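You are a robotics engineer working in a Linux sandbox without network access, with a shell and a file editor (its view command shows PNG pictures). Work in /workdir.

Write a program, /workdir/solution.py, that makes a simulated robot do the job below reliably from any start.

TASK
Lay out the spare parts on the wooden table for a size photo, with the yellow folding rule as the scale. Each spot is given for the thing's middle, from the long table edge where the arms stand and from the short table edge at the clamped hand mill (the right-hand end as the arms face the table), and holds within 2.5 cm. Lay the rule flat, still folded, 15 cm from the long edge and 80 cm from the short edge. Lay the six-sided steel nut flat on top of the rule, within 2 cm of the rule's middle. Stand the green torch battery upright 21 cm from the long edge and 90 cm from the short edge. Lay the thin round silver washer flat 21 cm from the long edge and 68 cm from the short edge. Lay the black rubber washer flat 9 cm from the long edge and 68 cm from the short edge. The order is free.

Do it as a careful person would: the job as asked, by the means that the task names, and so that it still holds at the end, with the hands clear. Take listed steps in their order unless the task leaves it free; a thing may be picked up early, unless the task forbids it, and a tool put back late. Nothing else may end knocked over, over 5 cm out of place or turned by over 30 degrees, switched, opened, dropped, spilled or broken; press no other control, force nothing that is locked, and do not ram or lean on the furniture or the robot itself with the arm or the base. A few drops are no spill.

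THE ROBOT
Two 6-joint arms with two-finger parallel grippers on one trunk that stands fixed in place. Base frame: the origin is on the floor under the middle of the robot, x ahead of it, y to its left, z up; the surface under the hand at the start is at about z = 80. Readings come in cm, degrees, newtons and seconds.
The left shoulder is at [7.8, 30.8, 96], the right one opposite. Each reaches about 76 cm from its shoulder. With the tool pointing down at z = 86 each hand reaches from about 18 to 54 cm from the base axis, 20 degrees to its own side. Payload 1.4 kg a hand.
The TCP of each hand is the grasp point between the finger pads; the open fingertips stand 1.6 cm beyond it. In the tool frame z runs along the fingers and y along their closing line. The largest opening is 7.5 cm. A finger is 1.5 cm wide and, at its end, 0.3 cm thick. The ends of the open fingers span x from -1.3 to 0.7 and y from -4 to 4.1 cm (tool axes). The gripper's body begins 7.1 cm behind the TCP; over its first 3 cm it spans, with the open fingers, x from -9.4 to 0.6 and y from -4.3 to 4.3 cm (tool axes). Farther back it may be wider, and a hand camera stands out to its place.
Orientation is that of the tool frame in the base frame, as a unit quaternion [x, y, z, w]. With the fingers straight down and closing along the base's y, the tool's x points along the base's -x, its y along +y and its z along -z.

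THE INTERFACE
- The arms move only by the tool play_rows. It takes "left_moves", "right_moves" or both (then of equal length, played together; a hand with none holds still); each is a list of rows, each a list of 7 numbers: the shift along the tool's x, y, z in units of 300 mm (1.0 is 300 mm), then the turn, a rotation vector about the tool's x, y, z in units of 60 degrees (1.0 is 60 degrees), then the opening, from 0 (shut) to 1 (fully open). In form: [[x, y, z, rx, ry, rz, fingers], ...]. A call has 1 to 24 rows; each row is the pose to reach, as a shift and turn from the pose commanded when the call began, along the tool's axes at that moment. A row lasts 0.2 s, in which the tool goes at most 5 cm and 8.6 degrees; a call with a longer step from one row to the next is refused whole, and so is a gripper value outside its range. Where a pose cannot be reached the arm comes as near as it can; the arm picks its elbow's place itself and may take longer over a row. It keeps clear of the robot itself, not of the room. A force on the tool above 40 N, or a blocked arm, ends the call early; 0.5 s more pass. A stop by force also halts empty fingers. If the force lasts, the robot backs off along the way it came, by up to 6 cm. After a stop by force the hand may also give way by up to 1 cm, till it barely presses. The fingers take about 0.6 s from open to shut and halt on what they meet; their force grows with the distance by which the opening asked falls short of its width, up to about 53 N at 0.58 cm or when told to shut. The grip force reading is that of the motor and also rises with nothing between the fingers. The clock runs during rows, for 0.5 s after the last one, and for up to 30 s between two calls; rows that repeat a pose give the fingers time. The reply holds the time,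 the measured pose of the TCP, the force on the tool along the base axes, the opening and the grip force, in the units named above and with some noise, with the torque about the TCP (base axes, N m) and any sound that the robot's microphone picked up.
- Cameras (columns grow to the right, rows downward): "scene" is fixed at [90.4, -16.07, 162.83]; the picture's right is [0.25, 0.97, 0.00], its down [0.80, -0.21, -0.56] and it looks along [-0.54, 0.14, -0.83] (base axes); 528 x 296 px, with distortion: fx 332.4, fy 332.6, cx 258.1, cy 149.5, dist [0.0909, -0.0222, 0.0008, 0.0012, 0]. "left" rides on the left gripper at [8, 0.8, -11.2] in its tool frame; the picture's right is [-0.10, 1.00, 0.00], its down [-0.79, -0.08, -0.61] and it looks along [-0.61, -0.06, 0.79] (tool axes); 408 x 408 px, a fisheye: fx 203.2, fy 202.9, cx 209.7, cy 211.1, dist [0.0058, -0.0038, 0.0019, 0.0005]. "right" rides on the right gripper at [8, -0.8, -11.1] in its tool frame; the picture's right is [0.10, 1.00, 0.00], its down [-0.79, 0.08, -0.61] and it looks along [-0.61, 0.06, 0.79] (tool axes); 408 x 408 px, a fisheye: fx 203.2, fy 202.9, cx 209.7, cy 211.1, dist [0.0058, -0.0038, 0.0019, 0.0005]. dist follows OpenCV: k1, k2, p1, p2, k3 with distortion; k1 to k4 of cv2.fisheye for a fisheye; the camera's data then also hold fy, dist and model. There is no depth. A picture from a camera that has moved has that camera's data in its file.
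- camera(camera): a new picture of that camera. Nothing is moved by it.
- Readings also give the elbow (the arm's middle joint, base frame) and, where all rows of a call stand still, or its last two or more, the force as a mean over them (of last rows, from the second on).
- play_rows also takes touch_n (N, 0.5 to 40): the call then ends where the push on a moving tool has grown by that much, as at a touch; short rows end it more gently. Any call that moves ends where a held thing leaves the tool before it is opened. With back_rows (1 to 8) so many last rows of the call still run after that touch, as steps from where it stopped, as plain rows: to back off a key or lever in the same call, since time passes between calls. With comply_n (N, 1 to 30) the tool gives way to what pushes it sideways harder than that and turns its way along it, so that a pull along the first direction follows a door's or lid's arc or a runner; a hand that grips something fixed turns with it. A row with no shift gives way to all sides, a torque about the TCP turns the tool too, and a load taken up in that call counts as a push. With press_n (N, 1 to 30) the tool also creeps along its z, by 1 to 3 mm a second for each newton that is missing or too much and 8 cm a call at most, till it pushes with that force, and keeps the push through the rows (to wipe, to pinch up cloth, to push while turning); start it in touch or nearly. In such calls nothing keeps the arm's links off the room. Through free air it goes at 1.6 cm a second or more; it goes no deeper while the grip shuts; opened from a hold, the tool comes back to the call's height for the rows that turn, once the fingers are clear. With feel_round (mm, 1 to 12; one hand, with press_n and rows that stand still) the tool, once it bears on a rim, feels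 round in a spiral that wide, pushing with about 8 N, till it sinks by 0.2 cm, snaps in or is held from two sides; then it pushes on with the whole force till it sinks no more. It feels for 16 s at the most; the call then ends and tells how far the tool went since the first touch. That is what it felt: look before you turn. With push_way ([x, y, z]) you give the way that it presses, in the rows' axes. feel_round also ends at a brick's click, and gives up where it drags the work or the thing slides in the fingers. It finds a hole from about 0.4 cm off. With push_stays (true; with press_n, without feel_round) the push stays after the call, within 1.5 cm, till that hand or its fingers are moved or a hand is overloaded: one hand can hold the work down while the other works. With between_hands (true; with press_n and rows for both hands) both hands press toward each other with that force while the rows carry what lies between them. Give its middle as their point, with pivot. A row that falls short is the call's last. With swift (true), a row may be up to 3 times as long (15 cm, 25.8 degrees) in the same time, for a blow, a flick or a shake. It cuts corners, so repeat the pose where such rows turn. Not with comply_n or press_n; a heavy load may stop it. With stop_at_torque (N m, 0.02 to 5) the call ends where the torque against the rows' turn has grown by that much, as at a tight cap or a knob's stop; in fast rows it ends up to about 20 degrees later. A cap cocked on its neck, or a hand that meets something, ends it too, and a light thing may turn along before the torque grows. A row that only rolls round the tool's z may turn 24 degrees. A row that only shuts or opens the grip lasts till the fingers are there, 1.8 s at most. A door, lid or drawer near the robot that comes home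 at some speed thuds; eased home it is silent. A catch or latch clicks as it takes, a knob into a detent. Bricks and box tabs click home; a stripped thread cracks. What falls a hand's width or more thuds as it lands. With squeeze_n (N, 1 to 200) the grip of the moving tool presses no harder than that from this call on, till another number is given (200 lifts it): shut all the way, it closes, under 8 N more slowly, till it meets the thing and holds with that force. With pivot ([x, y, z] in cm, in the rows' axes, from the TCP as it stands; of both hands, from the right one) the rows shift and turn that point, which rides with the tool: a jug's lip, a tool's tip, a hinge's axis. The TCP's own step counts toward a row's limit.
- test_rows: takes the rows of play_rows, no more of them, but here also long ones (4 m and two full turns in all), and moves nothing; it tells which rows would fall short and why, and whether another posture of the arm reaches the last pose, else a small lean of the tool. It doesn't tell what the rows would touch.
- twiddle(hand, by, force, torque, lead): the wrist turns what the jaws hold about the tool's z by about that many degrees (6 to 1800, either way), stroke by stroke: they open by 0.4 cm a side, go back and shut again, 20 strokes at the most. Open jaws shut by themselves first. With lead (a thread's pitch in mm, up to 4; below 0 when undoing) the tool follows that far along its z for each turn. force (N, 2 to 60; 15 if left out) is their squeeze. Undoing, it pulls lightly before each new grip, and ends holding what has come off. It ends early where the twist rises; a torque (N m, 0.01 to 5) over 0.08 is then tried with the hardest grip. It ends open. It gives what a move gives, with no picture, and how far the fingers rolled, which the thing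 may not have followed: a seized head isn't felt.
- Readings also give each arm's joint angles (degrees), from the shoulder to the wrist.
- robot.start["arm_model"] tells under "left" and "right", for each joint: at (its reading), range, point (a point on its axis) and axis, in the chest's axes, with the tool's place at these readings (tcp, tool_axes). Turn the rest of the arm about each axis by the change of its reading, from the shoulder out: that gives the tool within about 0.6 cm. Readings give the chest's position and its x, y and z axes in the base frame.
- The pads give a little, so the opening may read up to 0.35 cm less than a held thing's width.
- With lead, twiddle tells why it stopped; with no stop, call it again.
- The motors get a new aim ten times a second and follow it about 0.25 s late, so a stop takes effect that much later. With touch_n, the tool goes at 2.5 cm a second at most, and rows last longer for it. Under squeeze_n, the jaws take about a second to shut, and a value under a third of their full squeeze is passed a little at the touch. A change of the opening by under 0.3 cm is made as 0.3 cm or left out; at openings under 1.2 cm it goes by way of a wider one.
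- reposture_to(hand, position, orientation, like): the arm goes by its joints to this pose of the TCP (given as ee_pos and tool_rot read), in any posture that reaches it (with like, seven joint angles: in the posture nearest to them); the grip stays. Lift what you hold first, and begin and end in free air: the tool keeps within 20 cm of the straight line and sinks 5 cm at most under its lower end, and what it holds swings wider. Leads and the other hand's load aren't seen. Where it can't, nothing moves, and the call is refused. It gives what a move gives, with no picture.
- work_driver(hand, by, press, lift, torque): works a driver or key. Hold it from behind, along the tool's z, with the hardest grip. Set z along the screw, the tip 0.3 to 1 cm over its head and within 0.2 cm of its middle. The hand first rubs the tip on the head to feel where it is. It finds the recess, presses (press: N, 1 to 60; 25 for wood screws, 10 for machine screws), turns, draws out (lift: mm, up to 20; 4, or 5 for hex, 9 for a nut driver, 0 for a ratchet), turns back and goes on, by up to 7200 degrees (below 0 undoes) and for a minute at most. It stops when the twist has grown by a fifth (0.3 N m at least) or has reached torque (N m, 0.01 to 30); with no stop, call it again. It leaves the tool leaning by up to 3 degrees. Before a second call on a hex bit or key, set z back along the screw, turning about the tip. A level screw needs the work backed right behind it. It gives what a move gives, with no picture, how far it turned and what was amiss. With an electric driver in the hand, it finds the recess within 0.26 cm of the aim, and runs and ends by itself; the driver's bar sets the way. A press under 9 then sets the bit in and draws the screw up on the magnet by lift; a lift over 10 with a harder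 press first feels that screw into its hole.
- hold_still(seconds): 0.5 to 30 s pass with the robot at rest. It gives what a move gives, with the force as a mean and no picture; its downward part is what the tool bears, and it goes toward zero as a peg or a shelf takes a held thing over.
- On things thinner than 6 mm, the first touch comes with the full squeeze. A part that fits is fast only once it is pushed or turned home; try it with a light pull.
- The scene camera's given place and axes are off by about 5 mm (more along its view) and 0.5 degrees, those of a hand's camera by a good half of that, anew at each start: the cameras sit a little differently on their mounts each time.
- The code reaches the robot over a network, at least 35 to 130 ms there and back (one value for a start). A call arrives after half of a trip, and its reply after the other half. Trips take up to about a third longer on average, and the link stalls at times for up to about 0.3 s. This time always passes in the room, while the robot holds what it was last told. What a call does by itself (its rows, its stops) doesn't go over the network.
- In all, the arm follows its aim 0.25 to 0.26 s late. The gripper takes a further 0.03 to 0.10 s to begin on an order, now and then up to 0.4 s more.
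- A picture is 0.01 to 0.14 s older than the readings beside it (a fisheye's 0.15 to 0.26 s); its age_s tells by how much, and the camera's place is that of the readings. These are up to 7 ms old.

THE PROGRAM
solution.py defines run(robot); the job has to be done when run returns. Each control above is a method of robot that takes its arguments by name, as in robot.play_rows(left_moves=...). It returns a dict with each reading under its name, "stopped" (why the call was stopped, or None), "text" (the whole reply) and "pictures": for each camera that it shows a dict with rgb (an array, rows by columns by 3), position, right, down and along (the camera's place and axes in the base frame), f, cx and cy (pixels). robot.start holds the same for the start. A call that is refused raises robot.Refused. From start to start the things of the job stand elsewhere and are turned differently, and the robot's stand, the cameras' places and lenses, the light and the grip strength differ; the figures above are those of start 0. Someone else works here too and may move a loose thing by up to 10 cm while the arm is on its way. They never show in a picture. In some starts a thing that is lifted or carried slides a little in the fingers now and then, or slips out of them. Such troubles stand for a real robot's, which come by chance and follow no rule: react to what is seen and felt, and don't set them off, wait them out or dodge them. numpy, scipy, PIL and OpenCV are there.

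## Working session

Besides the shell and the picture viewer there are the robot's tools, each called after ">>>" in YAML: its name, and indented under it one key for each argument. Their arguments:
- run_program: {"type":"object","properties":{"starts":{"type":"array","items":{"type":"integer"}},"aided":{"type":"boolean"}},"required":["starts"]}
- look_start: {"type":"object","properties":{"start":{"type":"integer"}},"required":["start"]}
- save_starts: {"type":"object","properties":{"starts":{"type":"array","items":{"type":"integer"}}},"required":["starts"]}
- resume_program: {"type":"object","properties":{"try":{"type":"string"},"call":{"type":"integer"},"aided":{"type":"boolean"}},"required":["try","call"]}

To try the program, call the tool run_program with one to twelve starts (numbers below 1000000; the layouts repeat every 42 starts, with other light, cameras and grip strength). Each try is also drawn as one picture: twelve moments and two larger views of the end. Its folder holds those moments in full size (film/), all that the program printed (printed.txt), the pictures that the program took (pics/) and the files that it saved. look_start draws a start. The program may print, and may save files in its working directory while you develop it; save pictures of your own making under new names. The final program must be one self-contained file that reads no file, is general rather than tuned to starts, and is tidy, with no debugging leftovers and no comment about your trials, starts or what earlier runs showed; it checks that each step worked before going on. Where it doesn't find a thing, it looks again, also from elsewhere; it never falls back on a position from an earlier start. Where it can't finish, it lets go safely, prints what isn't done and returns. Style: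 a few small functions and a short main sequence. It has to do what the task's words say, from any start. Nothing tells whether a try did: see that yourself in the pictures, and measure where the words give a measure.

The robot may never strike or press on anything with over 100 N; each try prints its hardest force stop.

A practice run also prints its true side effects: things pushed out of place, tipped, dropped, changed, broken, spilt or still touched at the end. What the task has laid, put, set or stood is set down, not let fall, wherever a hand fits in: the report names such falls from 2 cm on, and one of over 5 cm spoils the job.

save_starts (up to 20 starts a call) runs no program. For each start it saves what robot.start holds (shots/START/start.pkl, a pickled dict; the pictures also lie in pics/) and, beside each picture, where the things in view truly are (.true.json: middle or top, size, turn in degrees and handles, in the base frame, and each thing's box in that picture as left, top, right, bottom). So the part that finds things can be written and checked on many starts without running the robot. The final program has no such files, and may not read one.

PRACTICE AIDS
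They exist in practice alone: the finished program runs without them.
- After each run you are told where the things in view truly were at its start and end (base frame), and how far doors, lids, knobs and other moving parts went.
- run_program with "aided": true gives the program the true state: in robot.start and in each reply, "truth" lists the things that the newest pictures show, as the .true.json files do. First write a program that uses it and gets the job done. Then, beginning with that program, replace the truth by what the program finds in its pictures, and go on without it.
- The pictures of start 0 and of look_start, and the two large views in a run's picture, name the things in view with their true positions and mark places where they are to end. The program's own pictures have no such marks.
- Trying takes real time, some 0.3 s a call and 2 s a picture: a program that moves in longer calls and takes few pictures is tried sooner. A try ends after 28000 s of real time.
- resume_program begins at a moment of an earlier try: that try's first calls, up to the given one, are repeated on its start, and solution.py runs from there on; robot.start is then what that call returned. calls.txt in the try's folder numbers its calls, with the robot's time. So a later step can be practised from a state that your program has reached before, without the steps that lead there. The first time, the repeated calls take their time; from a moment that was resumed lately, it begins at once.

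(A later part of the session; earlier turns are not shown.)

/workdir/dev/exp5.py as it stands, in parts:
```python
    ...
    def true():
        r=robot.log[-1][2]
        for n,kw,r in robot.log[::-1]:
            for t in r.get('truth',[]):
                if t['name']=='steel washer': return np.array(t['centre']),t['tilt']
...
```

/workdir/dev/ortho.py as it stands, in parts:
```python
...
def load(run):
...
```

```bash
cd /workdir; cat src/50_table.py src/60_plan.py
```

```text
# ---------------------------------------------------------------- the table and what lies on it

# Poses for looking: x past the long edge, y, height over the table, yaw, lean.
CORNER_LOOKS = [(1, -47, 19, -22, 5), (3, -42, 15, -32, 10), (-2, -51, 21, -14, 10)]
LOOKS = {"right": [(10, -36, 13, 0, 10), (22, -29, 12, 5, 25), (3, -24, 11, 20, 0),
                   (17, -12, 14, 30, 20), (5, -6, 17, -10, 5)],
         "left": [(9, 36, 17, 5, 10), (21, 25, 14, -10, 25), (4, 20, 14, 15, 0),
                  (13, 8, 13, -35, 15), (4, 2, 17, -45, 5)]}


class Table:
    """The two arms at the table, its edges, and where each thing was last seen."""

    def __init__(self, robot):
        self.calibration = Calibration()
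        self.arms = {side: Arm(robot, side, self.calibration) for side in ("right", "left")}
        self.first_views = [View(robot.start["pictures"][side], arm) for side, arm in self.arms.items()]
        self.corner, self.places = None, {}

    def use(self, side):
        """That arm, with the other one out of its way."""
        self.arms["left" if side == "right" else "right"].park()
        return self.arms[side]

    def nearest_arm(self, xy):
        return min(self.arms.values(), key=lambda arm: np.linalg.norm(arm.base - xy))

    def look_from(self, side, look, opening=2.5):
        x, y, height, yaw, lean = look
        arm = self.use(side)
        arm.travel([self.calibration.edge_x + x, y, TOP + height], tool_axes(yaw, lean), opening)
        return arm.look()

    def look_at(self, xy, ahead):
        """A picture of a place, with the nearer hand above it and that far beyond it."""
        arm = self.nearest_arm(xy)
        x, y = xy + ahead * heading(arm.bearing(xy))
        lean = np.clip(2 * (np.linalg.norm([x, y] - arm.base) - 38), 10, 35)
        return Sight(self.look_from(arm.side, (x - self.corner[0], y, 12, arm.bearing(xy), lean), 7.5))

    def find_long_edge(self):
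        def measure(view):
            points = straight(edge_points(view, 0, np.arange(18, 55, .05),
                                          view.c[1] + np.arange(-24, 25, 3.0)), 0)
            return [np.median(points[:, 0])] if len(points) >= 9 else []

        found = [x for view in self.first_views for x in measure(view)]
        for arm in self.arms.values():
            if not found:
                arm.travel([*(arm.base + [28, 0]), TOP + 20], tool_axes(0, 0))
                found = measure(arm.look())
        if not found:
            raise Trouble("the table's long edge isn't in sight")
        self.calibration.edge_x = np.mean(found)

    def find_short_edge(self, views):
        """The right-hand edge, as soon as two pictures agree on it."""
        found, spare = [], CORNER_LOOKS[::-1]
        while views or spare:
            view = views.pop() if views else self.look_from("right", spare.pop(0))
            points = straight(edge_points(view, 1, view.c[1] + np.arange(-62, -5, .1),
                                          self.calibration.edge_x + np.arange(1, 9.5, .7)), 1)
            if len(points) >= 7:
                y = np.median(points[:, 1])
                close = [other for other in found if abs(other - y) < 1.2]
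                if close:
                    return (y + close[0]) / 2
                found.append(y)
        raise Trouble("the table's short edge isn't in sight")

    def survey(self):
        """Calibrates the arms, measures the table's corner and looks for all the things."""
        self.find_long_edge()
        self.arms["left"].park()
        corner_views = [self.look_from("right", look) for look in CORNER_LOOKS[:2]]
        views = self.first_views + corner_views
        for side, looks in LOOKS.items():
            views += [self.look_from(side, look, (2, 7.5, 4)[i % 3]) for i, look in enumerate(looks)]
        self.calibration.fit(views)
        self.corner = np.array([self.calibration.edge_x, self.find_short_edge(corner_views)])
        sights = [Sight(view) for view in views]
        for kind in [k for k in (RULE, BATTERY, STEEL, RUBBER, NUT) if not self.pick_out(k, sights)]:
            self.search(kind)
        note("survey", self.corner, self.calibration.matched, *[(k.name, p.xy) for k, p in self.places.items()]); __import__("pickle").dump((self.calibration.error, self.calibration.edge_x), open("cal.pkl", "wb"))

    def on_top(self, xy):
        """True for the part of the table top where the things can be."""
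        x, y = xy - self.corner
        return -1 < x < 42 and 20 < y < 135

    def pick_out(self, kind, sights):
        """Notes the likeliest place of a thing in these pictures; False if there is none."""
        taken = [p.xy for k, p in self.places.items() if k is not kind and k in RINGS and kind in RINGS]
        seen = [(sight.sharpness(place.xy) ** 2, place) for sight in sights
                for place in sight.candidates(kind, self.on_top, self.places.get(RULE))
                if all(np.linalg.norm(place.xy - xy) > 1.2 for xy in taken)]
        groups = [[(w, p) for w, p in seen if p.z == place.z and np.linalg.norm(p.xy - place.xy) < 1.5]
                  for _, place in seen]
        note("  pick", kind.name, sorted({(round(float(sum(w * p.score for w, p in g) * 1e4), 1), len(g), *g[0][1].xy.round().tolist()) for g in groups})[:-4:-1])
        group = max(groups, key=lambda g: sum(w * p.score for w, p in g), default=[])
        if sum(w * p.score for w, p in group) < 2e-4:
            return False
        self.places[kind] = max(group, key=lambda item: item[0] * item[1].score)[1]
        return True

    def search(self, kind):
        """Looks for a thing from ever farther places, beginning where it last was."""
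        last = self.places.pop(kind, None)
        near = last.xy if last else self.corner + kind.spot
        note("SEARCH", kind.name, near)
        sights = [self.look_at(near, ahead) for ahead in (10, 0)]
        looks = sorted(((side, look) for side in LOOKS for look in LOOKS[side]),
                       key=lambda item: -abs(item[1][1] - near[1]))
        while not self.pick_out(kind, sights):
            if not looks:
                raise Trouble(f"the {kind.name} is nowhere in sight")
            sights.append(Sight(self.look_from(*looks.pop())))
        note("  found", self.places[kind].xy, self.places[kind].z, len(sights))

    def confirm(self, kind, sight):
        """Measures a thing anew where it is thought to be; False if it isn't there."""
        last = self.places[kind]
        if kind in RINGS:
            fits = sight.ring_at(last.xy, last.z, known=True)
            found = [fits[kind]] if fits else []
            if found and last.z > TOP and sight.off_rule(found[0].xy, self.places[RULE]) > .85:
                found = []
        else:
            found = sight.candidates(kind, lambda xy: off_axis(kind, last, xy) < 3 + last.spread, last)
        note("confirm", len(self.arms["left"].robot.log) - 1, kind.name, [(p.xy, round(float(p.yaw)), round(float(p.score), 2), round(float(p.spread), 2)) for p in found], np.array(getattr(sight, "debug", [])) if kind in RINGS else "")
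        best = max(found, key=lambda place: place.score, default=None)
        if best is None or best.score < 0:
            return False
        self.places[kind] = best
        return True

    def others(self, kind):
        return {other: place for other, place in self.places.items() if other is not kind}

    def goal(self, kind):
        if kind is NUT:
            return Place(self.places[RULE].xy, self.places[RULE].yaw, TOP + RULE.height)
        return Place(self.corner + kind.spot)

    def done(self, kind):
        if kind not in self.places or (kind is NUT and not self.done(RULE)):
            return False
        place, goal = self.places[kind], self.goal(kind)
        return place.z == goal.z and np.linalg.norm(place.xy - goal.xy) < (1.4 if kind is NUT else 1.6)

# ---------------------------------------------------------------- planning a move

ROOM = 0.9      # room wanted between the hand or its load and any other thing


@dataclass
class Hold:
    """A pose of the hand round a thing, the room that it leaves, and what is nearest."""
    kind: Kind
    place: Place
    lean: float
    room: float = 0.0
    nearest: Kind = None
    cost: float = 0.0

    def __post_init__(self):
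        """The thing is between the fingertips; if they lean, a flat one is at their corners."""
        kind, corner = self.kind, TIP_CORNER * [1, 0, 1]
        self.axes = tool_axes(self.place.yaw, self.lean)
        slope = max(np.sin(np.radians(self.lean)), .01)
        inset = np.clip(.25 * (kind.height - kind.tips) / slope - .2, 0, .55)
        pinch = [-.4, 0, 0] if kind is BATTERY else corner - [inset, 0, 0]
        self.pos = np.r_[self.place.xy - (self.axes @ pinch)[:2],
                         self.place.z + kind.tips - (self.axes @ corner)[2]]

    def at(self, xy, turn=0.0):
        return replace(self, place=Place(xy, self.place.yaw + turn, self.place.z))

    def opening(self):
        """Wider than the thing by as much as there is room for."""
        return self.kind.width + self.kind.play + np.clip(2 * (self.room - 1), -.3, 1.2)


def hand_points(opening):
    """Points on the fingers' edges and round the camera, in the tool frame."""
    rails = [np.linspace(FINGER[a], FINGER[b], 9) for a, b in ((0, 5), (1, 4), (2, 6), (2, 7))]
    finger = np.concatenate(rails) + [0, opening / 2, 0]
    camera = [9, 0, -12.3] + 2.8 * np.r_[np.eye(3), -np.eye(3)]
    return np.r_[finger, finger * [1, -1, 1], camera]


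def body_points(kind, place):
    """Points round a thing's underside."""
    outline = footprint(kind, kind.width)[0]
    if kind.length:
        outline = np.r_[outline, outline[::-1] * [.55, 1]]
    return np.c_[outline, np.zeros(len(outline))] @ rot([0, 0, place.yaw]).T + np.r_[place.xy, place.z]


def gaps(points, kind, place):
    """How far the points are beside a thing, and how far above it."""
    return off_axis(kind, place, points) - kind.width * .55, points[:, 2] - place.z - kind.height


def room_round(points, others, waiting=()):
    """The least room between points and other things, and the thing that leaves it.
    Things that are still waiting to be taken need a finger's room more."""
    rooms = [(np.maximum(*gaps(points, kind, place)).min() - 1.2 * (kind in waiting), kind)
             for kind, place in others.items()]
    return min(rooms + [(9.0, None)], key=lambda item: item[0])


def best_hold(table, arm, kind, place, lean, setting):
    """The best reachable pose for taking a thing from a place, or for setting it there."""
    bearing = arm.bearing(place.xy)
    if kind.period and not setting:
        yaws = bearing + wrap(place.yaw + np.arange(0, 180, kind.period) - bearing, 180)
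    elif kind is RULE:
        yaws = np.arange(-30, 23, 7.5)
    else:
        yaws = bearing + np.arange(-90, 91, 15)
    holds, hand = [], hand_points(kind.width + kind.play)
    higher = {k: p for k, p in table.others(kind).items() if p.z + k.height > place.z + .01}
    waiting = [other for other in higher if not table.done(other)]
    for yaw in yaws:
        hold = Hold(kind, Place(place.xy, yaw, place.z), lean)
        rooms = [room_round(hold.pos + hand @ hold.axes.T, higher)]
        if setting:
            rooms.append(room_round(body_points(kind, hold.place), higher, waiting))
        hold.room, hold.nearest = min(rooms, key=lambda item: item[0])
        hold.cost = abs(yaw - bearing) / 60 + 3 * max(0, 1.8 - hold.room) + 10 * (hold.room < ROOM)
        if setting and (kind is RULE or place.z > TOP):
            hold.cost += abs(wrap(yaw - place.yaw, 180)) / 30
        holds.append(hold)
    holds.sort(key=lambda hold: hold.cost)
    return next((hold for hold in holds if arm.reaches(hold.pos + 3 * UP, hold.axes)), None)


def plan_move(table, kind, goal):
    """(arm, hold for taking, hold for setting) with the most room and least lean, or None."""
    start, best, least = table.places[kind], None, np.inf
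    for arm in table.arms.values():
        span = max(np.linalg.norm(place.xy - arm.base) for place in (start, goal))
        for lean in range(10 if kind is BATTERY else 0, 44, 4):
            if lean / 6 > least or span > 49 + .45 * lean:
                continue
            take = best_hold(table, arm, kind, start, lean, False)
            put = take and best_hold(table, arm, kind, goal, lean, True)
            if put and take.cost + put.cost + lean / 6 < least:
                best, least = (arm, take, put), take.cost + put.cost + lean / 6
    return best


def plan_aside(table, kind):
    """A move to a place near by that is clear of the other things and of all their spots."""
    spots = {k: Place(table.corner + k.spot) for k in KINDS if k is not kind and k is not NUT}
    grid = [table.corner + (x, y) for x in range(5, 25, 2) for y in range(50, 118, 2)]
    here, tries = table.places[kind].xy, 0
    for xy in sorted(grid, key=lambda xy: np.linalg.norm(xy - here)):
        points = body_points(kind, Place(xy))
        if (np.linalg.norm(xy - here) > 4 and room_round(points, table.others(kind))[0] > 5.5
                and room_round(points, spots)[0] > 4):
            plan, tries = plan_move(table, kind, Place(xy)), tries + 1
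            if (plan and plan[2].room > ROOM) or tries > 12:
                return plan
    return None


def next_move(table):
    """The first open job that has room, or else the clearing away of what is in its way."""
    def tightest(plan):
        return min(plan[1:], key=lambda hold: hold.room)

    jobs = [kind for kind in KINDS if not table.done(kind) and (kind is not NUT or table.done(RULE))]
    plans = []
    for kind in jobs:
        plan = plan_move(table, kind, table.goal(kind)) or plan_aside(table, kind)
        if plan and tightest(plan).room >= ROOM:
            return plan
        plans += [plan] if plan else []
    plans += [plan_aside(table, kind) for kind in {tightest(plan).nearest for plan in plans}]
    best = max(filter(None, plans), key=lambda plan: tightest(plan).room, default=None)
    if jobs and (best is None or tightest(best).room < .1):
        raise Trouble(f"no hand can get at the {jobs[0].name}")
    return best


def plan_route(table, arm, take, put):
    """The lowest way for a load: how high over the table it goes, and the holds that it passes."""
    kind, level = take.kind, take.pos[2] - take.place.z + TOP
    cloud = np.r_[hand_points(kind.width) @ take.axes.T, body_points(kind, take.place) - take.pos]

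    def height_for(holds):
        keys = [np.r_[hold.pos[:2], hold.place.yaw - take.place.yaw] for hold in holds]
        steps = np.concatenate([np.linspace(a, b, 20) for a, b in zip(keys, keys[1:])])
        points = np.concatenate([cloud @ rot([0, 0, turn]).T + [x, y, level] for x, y, turn in steps])
        height = max(take.place.z, put.place.z) - TOP
        for other in table.others(kind).items():
            beside, above = (gap.reshape(len(steps), -1) for gap in gaps(points, *other))
            at_ends = beside[[0, -1]][above[[0, -1]] < 0].min(initial=9)
            height = max(height, -above[beside < np.clip(at_ends - .1, .1, 1.3)].min(initial=0))
        return max(height + 1.5, 2.4 * (kind is RULE))    # a rule that slides mustn't be dragged

    middle, turn = (take.place.xy + put.place.xy) / 2, put.place.yaw - take.place.yaw
    routes = [[take, put]] + [[take, take.at(middle + radius * heading(way), share * turn), put]
                              for radius in (4, 8, 12) for way in range(0, 360, 45) for share in (0, 1)]
    best = (np.inf, None)
    for holds in routes:
        height = height_for(holds)
        if height < best[0] - .7 and (len(holds) == 2 or (
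                3 < holds[1].place.xy[0] - table.corner[0] < 26
                and arm.reaches(holds[1].pos + height * UP, holds[1].axes))):
            best = (height, holds[1:])
        if best[0] < 3.4:
            break
    return best
```

```bash
cd /workdir; cat src/70_act.py dev/hooks.py dev/build.sh dev/edit.py
```

```text
# ---------------------------------------------------------------- moving a thing

def lower(arm, hold, last):
    """Comes down gently till it is so far above a pose, or presses on; True if it got there."""
    clear = max(last, 0)
    for above, speed in ((clear + 1.2, 5), (clear + .45, 3), (last, 2), (last, 2)):
        stopped = arm.sink(hold.pos + above * UP, hold.axes, speed)
        short = arm.pose()[0][2] - hold.pos[2]
        note("  lower", above, arm.pose()[0] - hold.pos, "lag", arm.lag, stopped or "")
        if stopped or short > max(above, 0) + 1 or short < last + .17:
            break
    return short < clear + .4


def approach(table, arm, take):
    """Brings the open hand to just above the thing; returns the exact hold, or None if it is gone."""
    kind = take.kind
    over = (kind.height - kind.tips + 1) * UP
    opening = take.opening() + 2 * table.places[kind].spread
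    table.use(arm.side).travel(take.pos + over + 3 * UP, take.axes, opening)
    for last in (False, True):
        if last:
            arm.sink(take.pos + over, take.axes, 6)
        if not table.confirm(kind, Sight(arm.look())):
            table.search(kind)
            return None
        place = table.places[kind]
        turn = wrap(place.yaw - take.place.yaw, kind.period) if kind.period else 0
        if np.linalg.norm(place.xy - take.place.xy) > 1.5 + place.spread or abs(turn) > 20:
            return None
        take = take.at(place.xy, turn)
    return take


def holding(arm, kind):
    return arm.fingers == 0 and kind.width - .55 < arm.opening < kind.width * 1.16 + .1


def pinch(arm, hold):
    """Comes down and grips. Returns how far the hand is off the hold, in its own axes."""
    kind = hold.kind
    if lower(arm, hold, 0 if kind.tips else -.5):
        if kind.tips:
            arm.ease()
        arm.grip(0, squeeze_n=kind.squeeze)
    offset = hold.axes.T @ (arm.pose()[0] - hold.pos) * [1, 0, 1]
    note("  gripped", arm.opening, arm.pose()[0] - hold.pos)
    return offset


def let_go(arm, hold, opening):
    arm.ease()
    arm.grip(opening)
    arm.rise(hold.pos[2] + hold.kind.height - hold.kind.tips + 3)


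def carry(table, arm, take, put):
    """Lifts the thing and takes it low over the table to above a hold; False if it didn't arrive."""
    height, holds = plan_route(table, arm, take, put)
    stopped = arm.rise(take.pos[2] + TOP + height - take.place.z)
    note("  lifted", height, len(holds), arm.opening, stopped or "")
    for hold in holds:
        if stopped or not holding(arm, take.kind):
            return False
        aim = hold.pos + (TOP + height - hold.place.z) * UP
        stopped = arm.move(arm.within_reach(aim, hold.axes), hold.axes, speed=10)
        note("  carried", arm.opening, arm.pose()[0] - aim, stopped or "")
    return not stopped and holding(arm, take.kind)


def transfer(table, arm, take, put):
    """One attempt to move a thing. Ends with an empty hand and the thing located."""
    kind = take.kind
    note("TRANSFER", len(table.arms["left"].robot.log), kind.name, arm.side, "take", take.place.xy, round(take.place.yaw), "lean", take.lean, round(take.room, 1), "put", put.place.xy, round(put.place.yaw), round(put.room, 1))
    take = approach(table, arm, take)
    if take is None:
        return
    offset = pinch(arm, take)
    arrived = holding(arm, kind) and carry(table, arm, take, put)
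    if arrived and put.place.z > TOP:
        arrived = table.confirm(RULE, Sight(arm.look()))
        put = put.at(table.places[RULE].xy)
    if not arrived and holding(arm, kind):
        put = take
        carry(table, arm, take.at(take.place.xy + (arm.pose()[0] - take.pos)[:2]), put)
    if holding(arm, kind):
        table.places[kind] = put.place
        put.pos += put.axes @ offset
        lower(arm, put, .2 if put.place.z > TOP else 0)
    else:
        table.places[kind].xy = arm.pose()[0][:2]
    let_go(arm, put, kind.width + kind.play if holding(arm, kind) else take.opening())
    sight = Sight(arm.look())
    for other in (RULE, NUT) if kind is NUT and put.place.z > TOP else (kind,):
        if not table.confirm(other, sight):
            table.search(other)


def square_up(table):
    """If the rule lies at its spot with its legs fanned out, pinches them together."""
    for _ in range(3):
        rule = table.places[RULE]
        if not (rule.spread and table.done(RULE)):
            return
        note("SQUARE", len(table.arms["left"].robot.log), rule)
        arm = table.use(table.nearest_arm(rule.xy).side)
        yaw = wrap(rule.yaw, 180)
        holds = (Hold(RULE, Place(rule.xy - 4.5 * heading(yaw), yaw), lean) for lean in range(0, 44, 4))
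        hold = next((hold for hold in holds if arm.reaches(hold.pos + 3 * UP, hold.axes)), None)
        if hold is None:
            return
        arm.travel(hold.pos + 4 * UP, hold.axes, 7.5)
        pinch(arm, hold)
        let_go(arm, hold, RULE.width + RULE.play)
        if not table.confirm(RULE, Sight(arm.look())):
            table.search(RULE)


def inspect(table):
    """Measures all the things once more, with the hand well above them."""
    unseen = list(KINDS)
    while unseen:
        kind = unseen.pop(0)
        sight = table.look_at(table.places[kind].xy, 5)
        if not table.confirm(kind, sight):
            table.search(kind)
        unseen = [other for other in unseen if sight.sharpness(table.places[other].xy) < .03
                  or not table.confirm(other, sight)]


def lay_out(table):
    """Moves things till an inspection finds them all in place."""
    for _ in range(25):
        square_up(table)
        move = next_move(table)
        if move is None:
            inspect(table)
            move = next_move(table)
        if move is None:
            return
        transfer(table, *move)


def run(robot):
    table = Table(robot)
    try:
        table.survey()
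        lay_out(table)
    except (Trouble, robot.Refused) as trouble:
        print("Stopped:", trouble)
    for arm in table.arms.values():
        arm.park()
    missing = [kind.name for kind in KINDS if not table.done(kind)]
    print("Not in place: " + ", ".join(missing) if missing else "All five things are in place.")

import pickle as _pk, traceback as _tb
class Rec:
    def __init__(s,robot):
        s._r=robot; s.start=robot.start; s.Refused=robot.Refused; s.log=[('start',{},dict(robot.start))]
    def __getattr__(s,n):
        f=getattr(s._r,n)
        def g(**kw):
            r=f(**kw); s.log.append((n,kw,dict(r))); return r
        return g
_NOTES=open('notes.txt','w')
def note(*a):
    print(*a,file=_NOTES,flush=True)
np.set_printoptions(suppress=True,precision=2,linewidth=200)
_run=run
def run(robot):
    rec=Rec(robot)
    try: _run(rec)
    finally: _pk.dump(rec.log,open('log.pkl','wb'))
cd /workdir; cat src/*.py dev/hooks.py > solution.py
def sub(p,*pairs):
    p='/workdir/src/'+p; s=open(p).read()
    for a,b in pairs:
        assert s.count(a)==1,(p,a,s.count(a))
        s=s.replace(a,b)
    open(p,'w').write(s)
def between(p,a,b,new):
    p='/workdir/src/'+p; s=open(p).read()
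    i=s.index(a); j=s.index(b,i) if b else len(s)
    open(p,'w').write(s[:i]+new+s[j:])
```

```bash
cd /workdir/dev; cat events.py lib.py track.py show.py calls.py; ls ../runs | tail -30; cat ../runs/012_start11/notes.txt | tail -80
```

```text
"""per run: true final errors, slides / losses in the hand, things that moved by themselves"""
import sys,glob,pickle,numpy as np
from scipy.spatial.transform import Rotation as R
np.set_printoptions(suppress=True,precision=1,linewidth=200)
N={'folding rule':(15,80),'torch battery':(21,90),'steel washer':(21,68),'tap washer':(9,68),'large nut':None}
for d in sorted(sum([glob.glob(f'/workdir/runs/{a}*') for a in sys.argv[1:]],[]),key=lambda d:(d.split('_')[0],int(d.split('start')[-1]))):
    log=pickle.load(open(d+'/log.pkl','rb')); ev=[]; last={}; held=None; allt={}
    for i,(n,kw,r) in enumerate(log):
        T={t['name']:t for t in r.get('truth',[])}; allt.update(T)
        if n=='play_rows':
            s='left' if 'left_moves' in kw else 'right'; f=kw[s+'_moves'][-1][6]
            p=np.array(r[s+'_ee_pos']); Q=R.from_quat(r[s+'_tool_rot']).as_matrix()
            if r.get('stopped'): ev.append(f"{i}:STOP {r['stopped'].split(':')[1][:28]}")
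            if f==0:
                near=min((k for k in N if k in T),key=lambda k:np.linalg.norm(np.array(T[k]['centre'])[:2]-p[:2]),default=None)
                if held is None and 'squeeze_n' in kw and near:
                    held=(near,Q.T@(np.array(T[near]['centre'])-p))
                    if r[s+'_opening']<1: ev.append(f'{i}:MISS {near}')
                elif held and held[0] in T:
                    now=Q.T@(np.array(T[held[0]]['centre'])-p); dd=now-held[1]
                    if np.linalg.norm(dd)>.75: ev.append(f"{i}:slide {held[0]} {dd} tilt {T[held[0]]['tilt']} open {r[s+'_opening']}"); held=(held[0],now)
            elif held: last.pop(held[0],None); held=None; T={}
        for k in N:
            if k in T:
                c=np.array(T[k]['centre'])
                if k in last and not(held and held[0]==k) and np.linalg.norm(c-last[k])>.9: ev.append(f"{i}:moved {k} {c-last[k]} tilt {T[k]['tilt']}")
                last[k]=c
    tb=allt['work table']['centre']; corner=np.array([tb[0]-42.5,tb[1]-80])
    err={k:np.linalg.norm(np.array(allt[k]['centre'][:2])-(corner+g if g else np.array(allt['folding rule']['centre'][:2]))) for k,g in N.items()}
    fan=max(abs(t['now']) for k,t in allt.items() if 'rule leg' in k)
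    ok=max(err.values())<2 and fan<3 and allt['large nut']['centre'][2]>81.9 and all(allt[k]['tilt']<4 for k in N)
    print(d.split('/')[-1],len(log),'OK ' if ok else 'BAD',np.array(list(err.values())),'fan',fan,'|',' | '.join(ev))
import glob,pickle,types,sys,os
import numpy as np
def core():
    m=types.ModuleType('core'); sys.modules['core']=m
    src=''.join(open(f).read() for f in sorted(glob.glob('/workdir/src/*.py')))
    open('/tmp/core.py','w').write(src)
    m.note=lambda *a:None
    exec(compile(src,'/tmp/core.py','exec'),m.__dict__); return m
np.set_printoptions(suppress=True,precision=2,linewidth=200)
class Fake:
    def __init__(s,start): s.start=start
def replay(C,run,refit=False):
    """views of a recorded run, calibrated (cached)"""
    log=pickle.load(open(f'/workdir/runs/{run}/log.pkl','rb')); st=log[0][2]
    cal=C.Calibration(); arms={s:C.Arm(Fake(st),s,cal) for s in ('left','right')}
    V=[C.View(st['pictures'][s],a) for s,a in arms.items()]
    for v in V: v.truth={t['name']:t for t in st.get('truth',[])}; v.call=0
    for i,(n,kw,r) in enumerate(log[1:],1):
        if n=='camera':
            s=kw['camera']
            if s=='scene': continue
            v=C.View(r['pictures'][s],arms[s]); v.truth={t['name']:t for t in r.get('truth',[])}; v.call=i; V.append(v)
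        elif 'left_ee_pos' in r:
            for a in arms.values(): a.read(r)
    f=f'/workdir/runs/{run}/cal.pkl'
    if os.path.exists(f) and not refit: cal.error,cal.edge_x=pickle.load(open(f,'rb'))
    else:
        cal.edge_x=np.mean([np.median(C.straight(C.edge_points(v,0,np.arange(20,52,.05),v.c[1]+np.arange(-24,25,3.)),0)[:,0]) for v in V[:2]])
        cal.fit(V[:14]); pickle.dump((cal.error,cal.edge_x),open(f,'wb'))
    for v in V: cal.correct(v)
    return cal,V,log
def gtviews(C,run,side):
    st,S=pickle.load(open(f'/workdir/dev/gt_{run}_{side}.pkl','rb')); arm=C.Arm(Fake(st),side,C.Calibration()); V=[]
    for s in S:
        arm.read(s['r']); v=C.View(s['pic'],arm); v.R,v.c=s['R'],s['c']; v.truth={t['name']:t for t in st['truth']}; V.append(v)
    return V
NAMES={'STEEL':'steel washer','RUBBER':'tap washer','NUT':'large nut','RULE':'folding rule','BATTERY':'torch battery'}
def dataset(C,pats):
    for d in sorted(sum([glob.glob(f'/workdir/runs/{a}*') for a in pats],[])):
        if not os.path.exists(d+'/cal.pkl'): continue
        run=d.split('/')[-1]; cal,V,log=replay(C,run)
        tb=[t for t in log[0][2]['truth'] if t['name']=='work table'][0]['centre']
        known={}
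        for v in V:
            v.run=run; v.corner=np.array([tb[0]-42.5,tb[1]-80]); v.edge_x=cal.edge_x
            known.update(v.truth); v.known=dict(known)
        for v in V[::-1]:
            for k,t in known.items(): v.known.setdefault(k,t)
            known.update(v.truth)
            
        yield from V
"""track.py RUN name A B : true pose of a thing after each call"""
import sys,pickle,numpy as np
np.set_printoptions(suppress=True,precision=2,linewidth=200)
log=pickle.load(open(f'/workdir/runs/{sys.argv[1]}/log.pkl','rb'))
for i in range(int(sys.argv[3]),min(int(sys.argv[4])+1,len(log))):
    n,kw,r=log[i]
    s='left' if 'left_moves' in kw else 'right'
    T=[t for t in r.get('truth',[]) if sys.argv[2] in t['name']]
    print(i,n[:4],r.get('clock'),r.get(s+'_ee_pos') if n!='camera' else '',r.get(s+'_opening') if n!='camera' else '',[(t['centre'],t.get('yaw'),t.get('tilt')) if 'now' not in t else t['now'] for t in T])
"""show.py RUN SCALE call ids (indices in log.pkl); optional crop=x0,y0,x1,y1"""
import sys,cv2,pickle,numpy as np
run=sys.argv[1]; sc=float(sys.argv[2]); crop=[a for a in sys.argv[3:] if a.startswith('crop=')]
ids=[int(a) for a in sys.argv[3:] if not a.startswith('crop=')]
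log=pickle.load(open(f'/workdir/runs/{run}/log.pkl','rb'))
ims=[]
for i,(n,kw,r) in enumerate(log):
    if n=='camera' and (not ids or i in ids):
        im=r['pictures'][kw['camera']]['rgb'][...,::-1]
        if crop:
            x0,y0,x1,y1=map(int,crop[0][5:].split(',')); im=im[y0:y1,x0:x1]
        im=cv2.resize(im,None,fx=sc,fy=sc,interpolation=cv2.INTER_CUBIC)
        cv2.putText(im,f'{i} {kw["camera"]}',(4,16),0,.5,(255,255,255),1); ims.append(im)
n=max(1,1650//ims[0].shape[1]); ims+=[ims[0]*0]*(-len(ims)%n if len(ims)>n else 0)
cv2.imwrite('/workdir/v/a.png',np.vstack([np.hstack(ims[i:i+n]) for i in range(0,len(ims),n)]))
import sys,pickle,numpy as np
np.set_printoptions(suppress=True,precision=2,linewidth=200)
log=pickle.load(open(f'/workdir/runs/{sys.argv[1]}/log.pkl','rb'))
for i in range(int(sys.argv[2]),int(sys.argv[3])+1):
    n,kw,r=log[i]
    if n=='camera': print(i,n,kw); continue
    s='left' if 'left_moves' in kw else 'right'; m=kw.get(s+'_moves',[[0]*7])
    print(i,r['clock'],s,len(m),np.array(m[-1])*[30,30,30,60,60,60,7.5],r[s+'_ee_pos'],'F',r[s+'_wrist_force'],r[s+'_opening'],r[s+'_finger_force'],(r['stopped'] or '')[:60])
004_start0
004_start4
004_start8
005_start8
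006_start0
007_start0
008_start12
008_start16
008_start2
008_start22
008_start26
008_start31
009_start1
009_start11
009_start16
009_start22
009_start3
009_start5
009_start7
009_start9
010_start2
011_start2
012_start10
012_start11
012_start3
012_start4
012_start6
012_start7
012_start8
012_start9
  lower 0 [ 0.09 -0.    0.17] lag [ 0.27 -0.12  0.9 ] 
  gripped 1.55 [0.11 0.04 0.53]
  lifted 2.4 1 1.55 
  carried 1.55 [-0.11  0.16  0.1 ] 
  lower 1.2 [ 0.08 -0.04  1.53] lag [ 0.08 -0.04  0.73] 
  lower 0.45 [-0.05  0.01  0.09] lag [ 0.03 -0.03  0.37] 
confirm 112 folding rule [(array([55.59, -2.87]), 174, 1.41, 1.56)] 
SQUARE 113 Place(xy=array([55.59, -2.87]), yaw=np.float64(173.94014646280974), z=80.0, score=np.float64(1.4060794289784337), spread=np.float64(1.5597112783849558))
  lower 1.2 [0.2  0.24 1.24] lag [0.2  0.24 0.44] 
  lower 0.45 [0.1  0.04 0.35] lag [0.3  0.27 0.35] 
  lower 0 [0.07 0.08 0.3 ] lag [0.37 0.35 0.65] 
  lower 0 [0.04 0.09 0.3 ] lag [0.41 0.44 0.9 ] 
  gripped 1.55 [0.35 0.28 0.32]
confirm 126 folding rule [(array([55.8 , -2.65]), 172, 1.62, 0.0)] 
TRANSFER 127 battery left take [47.25 27.61] -3 lean 30 9.0 put [61.24  7.08] -23 5.4
confirm 130 battery [(array([47.75, 27.27]), 0, 1.54, 0.0)] 
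confirm 132 battery [(array([47.84, 27.27]), 0, 1.56, 0.0)] 
  lower 1.2 [ 0.02 -0.24  1.07] lag [0.23 0.04 0.45] 
  lower 0.45 [-0.16 -0.04  0.44] lag [ 0.07 -0.    0.43] 
  lower 0 [ 0.02 -0.06 -0.06] lag [ 0.09 -0.07  0.37] 
  gripped 3.07 [-0.12 -0.12 -0.07]
  lifted 1.5 1 3.07 
  carried 3.07 [-0.33  0.54 -0.56] 
  lower 1.2 [-0.01  0.4   0.86] lag [-0.01  0.4   0.3 ] 
  lower 0.45 [-0.13 -0.04  0.42] lag [-0.15  0.36  0.3 ] 
  lower 0 [-0.12 -0.08  0.01] lag [-0.26  0.28  0.31] 
confirm 146 battery [(array([61.62,  6.98]), 0, 2.08, 0.0)] 
TRANSFER 147 steel nut right take [ 55.48 -27.6 ] 3 lean 28 7.6 put [55.8  -2.65] -1 4.7
confirm 150 steel nut [(array([ 55.51, -27.57]), 2, 2.0, 0.0)] [ 2.37  3.27  6.41  2.19  2.42 -3.39  2.57  0.71]
confirm 152 steel nut [(array([ 55.54, -27.54]), 2, 1.72, 0.0)] [ 1.7   2.9   4.67  1.91  2.19 -3.55  0.59  0.72]
  lower 1.2 [-0.06  0.02  0.95] lag [0.28 0.2  0.3 ] 
  lower 0.45 [0.02 0.02 0.39] lag [0.3  0.22 0.3 ] 
  lower 0 [0.02 0.01 0.02] lag [0.32 0.23 0.32] 
  gripped 1.83 [ 0.09  0.13 -0.04]
  lifted 3.1500000000000057 1 1.83 
  carried 1.83 [0.01 0.07 0.22] 
confirm 160 folding rule [(array([46.93, -1.34]), 174, 0.98, 0.0)] 
  lower 1.4 [0.13 0.12 0.41] lag [0.13 0.12 0.3 ] 
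  lower 0.65 [0.16 0.31 0.35] lag [0.29 0.43 0.3 ] 
confirm 166 folding rule [(array([55.35, -2.5 ]), 174, 1.77, 0.0)] 
confirm 166 steel nut [(array([47.53, -1.04]), -2, 2.0, 0.0)] [ 2.38  3.2   5.76  1.45  1.59 -3.8   1.61  5.3 ]
TRANSFER 167 steel nut right take [47.53 -1.04] 28 lean 24 9.0 put [55.35 -2.5 ] 29 5.0
confirm 170 steel nut [(array([47.3, -1.1]), -2, 1.5, 0.0)] [ 1.56  4.05  3.83  2.04  0.97 -1.5   4.76  0.43]
confirm 172 steel nut [(array([47.3, -1. ]), -2, 0.46, 0.0)] [ 2.4   3.91  6.51  2.14 -0.14 -1.62  4.82  0.9 ]
  lower 1.2 [-0.04 -0.    1.01] lag [0.13 0.31 0.3 ] 
  lower 0.45 [ 0.08 -0.02  0.73] lag [0.21 0.3  0.58] 
  lower 0 [ 0.08 -0.01 -0.07] lag [0.29 0.29 0.51] 
  gripped 1.6 [0.25 0.25 0.11]
  lifted 3.1500000000000057 1 1.6 
  carried 1.6 [0.11 0.19 0.27] 
confirm 180 folding rule [] 
  lifted 3.1500000000000057 1 1.6 
  carried 1.6 [-0.05 -0.1  -0.92] 
  lower 1.4 [-0.33 -0.19  0.44] lag [-0.33 -0.19  0.3 ] 
  lower 0.65 [0.22 0.2  0.46] lag [-0.11  0.01  0.3 ] 
  lower 0.2 [0.29 0.2  0.16] lag [0.18 0.21 0.3 ] 
confirm 189 folding rule [] 
SEARCH folding rule [55.35 -2.5 ]
  pick folding rule []
  pick folding rule [(2.3, 1, 55.0, 3.0)]
  found [54.86  3.17] 80.0 3
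confirm 196 steel nut [] [-0.35 -2.26  0.53 -1.47  0.36 -0.37  3.17  0.32]
SEARCH steel nut [47.3 -1. ]
  pick steel nut [(-1.6, 1, 70.0, -7.0), (-1.7, 1, 75.0, 8.0), (-1.9, 1, 40.0, 27.0)]
  pick steel nut [(2.3, 1, 48.0, -4.0), (-1.6, 1, 70.0, -7.0), (-1.7, 1, 75.0, 8.0)]
  found [48.19 -4.34] 80.0 3
TRANSFER 204 folding rule left take [54.86  3.17] 17 lean 28 3.3 put [55.24 -2.92] -30 1.8
confirm 206 folding rule [] 
SEARCH folding rule [54.86  3.17]
  pick folding rule [(-0.2, 1, 78.0, 29.0)]
  pick folding rule [(0.3, 1, 80.0, 25.0), (-0.2, 1, 78.0, 29.0)]
  pick folding rule [(0.3, 1, 80.0, 25.0), (-0.2, 1, 78.0, 29.0), (-0.9, 2, 55.0, 1.0)]
  pick folding rule [(1.9, 1, 55.0, 3.0), (0.3, 1, 80.0, 25.0), (-0.2, 1, 78.0, 29.0)]
  pick folding rule [(1.9, 1, 55.0, 3.0), (0.3, 1, 80.0, 25.0), (-0.2, 1, 78.0, 29.0)]
  pick folding rule [(1.9, 1, 55.0, 3.0), (0.3, 1, 80.0, 25.0), (-0.2, 1, 78.0, 29.0)]
  pick folding rule [(1.9, 1, 55.0, 3.0), (0.3, 1, 80.0, 25.0), (-0.2, 1, 78.0, 29.0)]
  pick folding rule [(1.9, 1, 55.0, 3.0), (1.6, 3, 55.0, 1.0), (0.3, 1, 80.0, 25.0)]
  pick folding rule [(1.9, 1, 55.0, 3.0), (1.6, 3, 55.0, 1.0), (1.4, 1, 54.0, -1.0)]
  pick folding rule [(1.9, 1, 55.0, 3.0), (1.6, 3, 55.0, 1.0), (1.4, 1, 54.0, -1.0)]
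  pick folding rule [(1.9, 1, 55.0, 3.0), (1.6, 3, 55.0, 1.0), (1.4, 1, 54.0, -1.0)]
```

```bash
cd /workdir/dev; cat t_rule.py; python show.py 009_start22 2 119 ; python - <<'E'
import glob,json,numpy as np
N=['folding rule','torch battery','steel washer','tap washer','large nut']
import pickle
rows=[]
for d in sorted(glob.glob('/workdir/shots/*')):
    T={}
    for f in glob.glob(d+'/pics/*.true.json')+glob.glob(d+'/*.true.json'):
        j=json.load(open(f))
        if isinstance(j,dict): j=j.get('things',j)
        for t in j: T[t['name']]=t
    tb=T['work table']['centre']; c=np.array([tb[0]-42.5,tb[1]-80])
    rows.append(np.array([np.array(T[n]['centre'][:2])-c if n in T else [np.nan]*2 for n in N]))
rows=np.array(rows); print(np.nanmin(rows,0),np.nanmax(rows,0))
E
```

```text
from lib import *
C=core(); out=[]
for v in dataset(C,sys.argv[1:]):
    t=v.known.get('folding rule')
    if not t or t['centre'][2]>80.4: continue
    legs=[abs(v.known[n]['now']) for n in v.known if 'rule leg' in n]
    s=C.Sight(v); xy=np.array(t['centre'][:2]); last=C.Place(xy+.2,t['yaw']) if v.call>27 else None
    c=[p for p in s.candidates(C.RULE,lambda p:-1<p[0]-v.corner[0]<42 and 20<p[1]-v.corner[1]<135,last) if p.score>0]
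    good='folding rule' in v.truth and s.sharpness(xy)>.033 and s.shows(np.r_[xy,81]+np.r_[C.heading(t['yaw']),0]*np.arange(-10,11)[:,None]).mean()>.5
    if not c and good: print(v.run,v.call,'none',max(legs),round(s.sharpness(xy),3))
    for p in c:
        e=(p.xy-xy); al=C.heading(C.wrap(t['yaw'],180)); e=np.array([e@al,e@[-al[1],al[0]]])
        if max(legs)<1 and v.call>27 and good: out.append(np.r_[e,p.score])
        if abs(e[0])>1.3 or abs(e[1])>1.3 or p.spread>2.5 or (p.spread and max(legs)<1): print(v.run,v.call,'fan',max(legs),'spread %.2f score %.2f'%(p.spread,p.score),e,'sharp',round(s.sharpness(p.xy),3))
o=np.array(out); print(len(o),np.percentile(o,[0,5,50,95,100],axis=0))
[[ 15.   96. ]
 [  4.  100.8]
 [  3.4  46.7]
 [  1.1  48.3]
 [  6.7  49.8]] [[ 15.   96. ]
 [ 30.7 118. ]
 [ 27.   71.9]
 [ 22.8  74.7]
 [ 34.1  76.4]]
```

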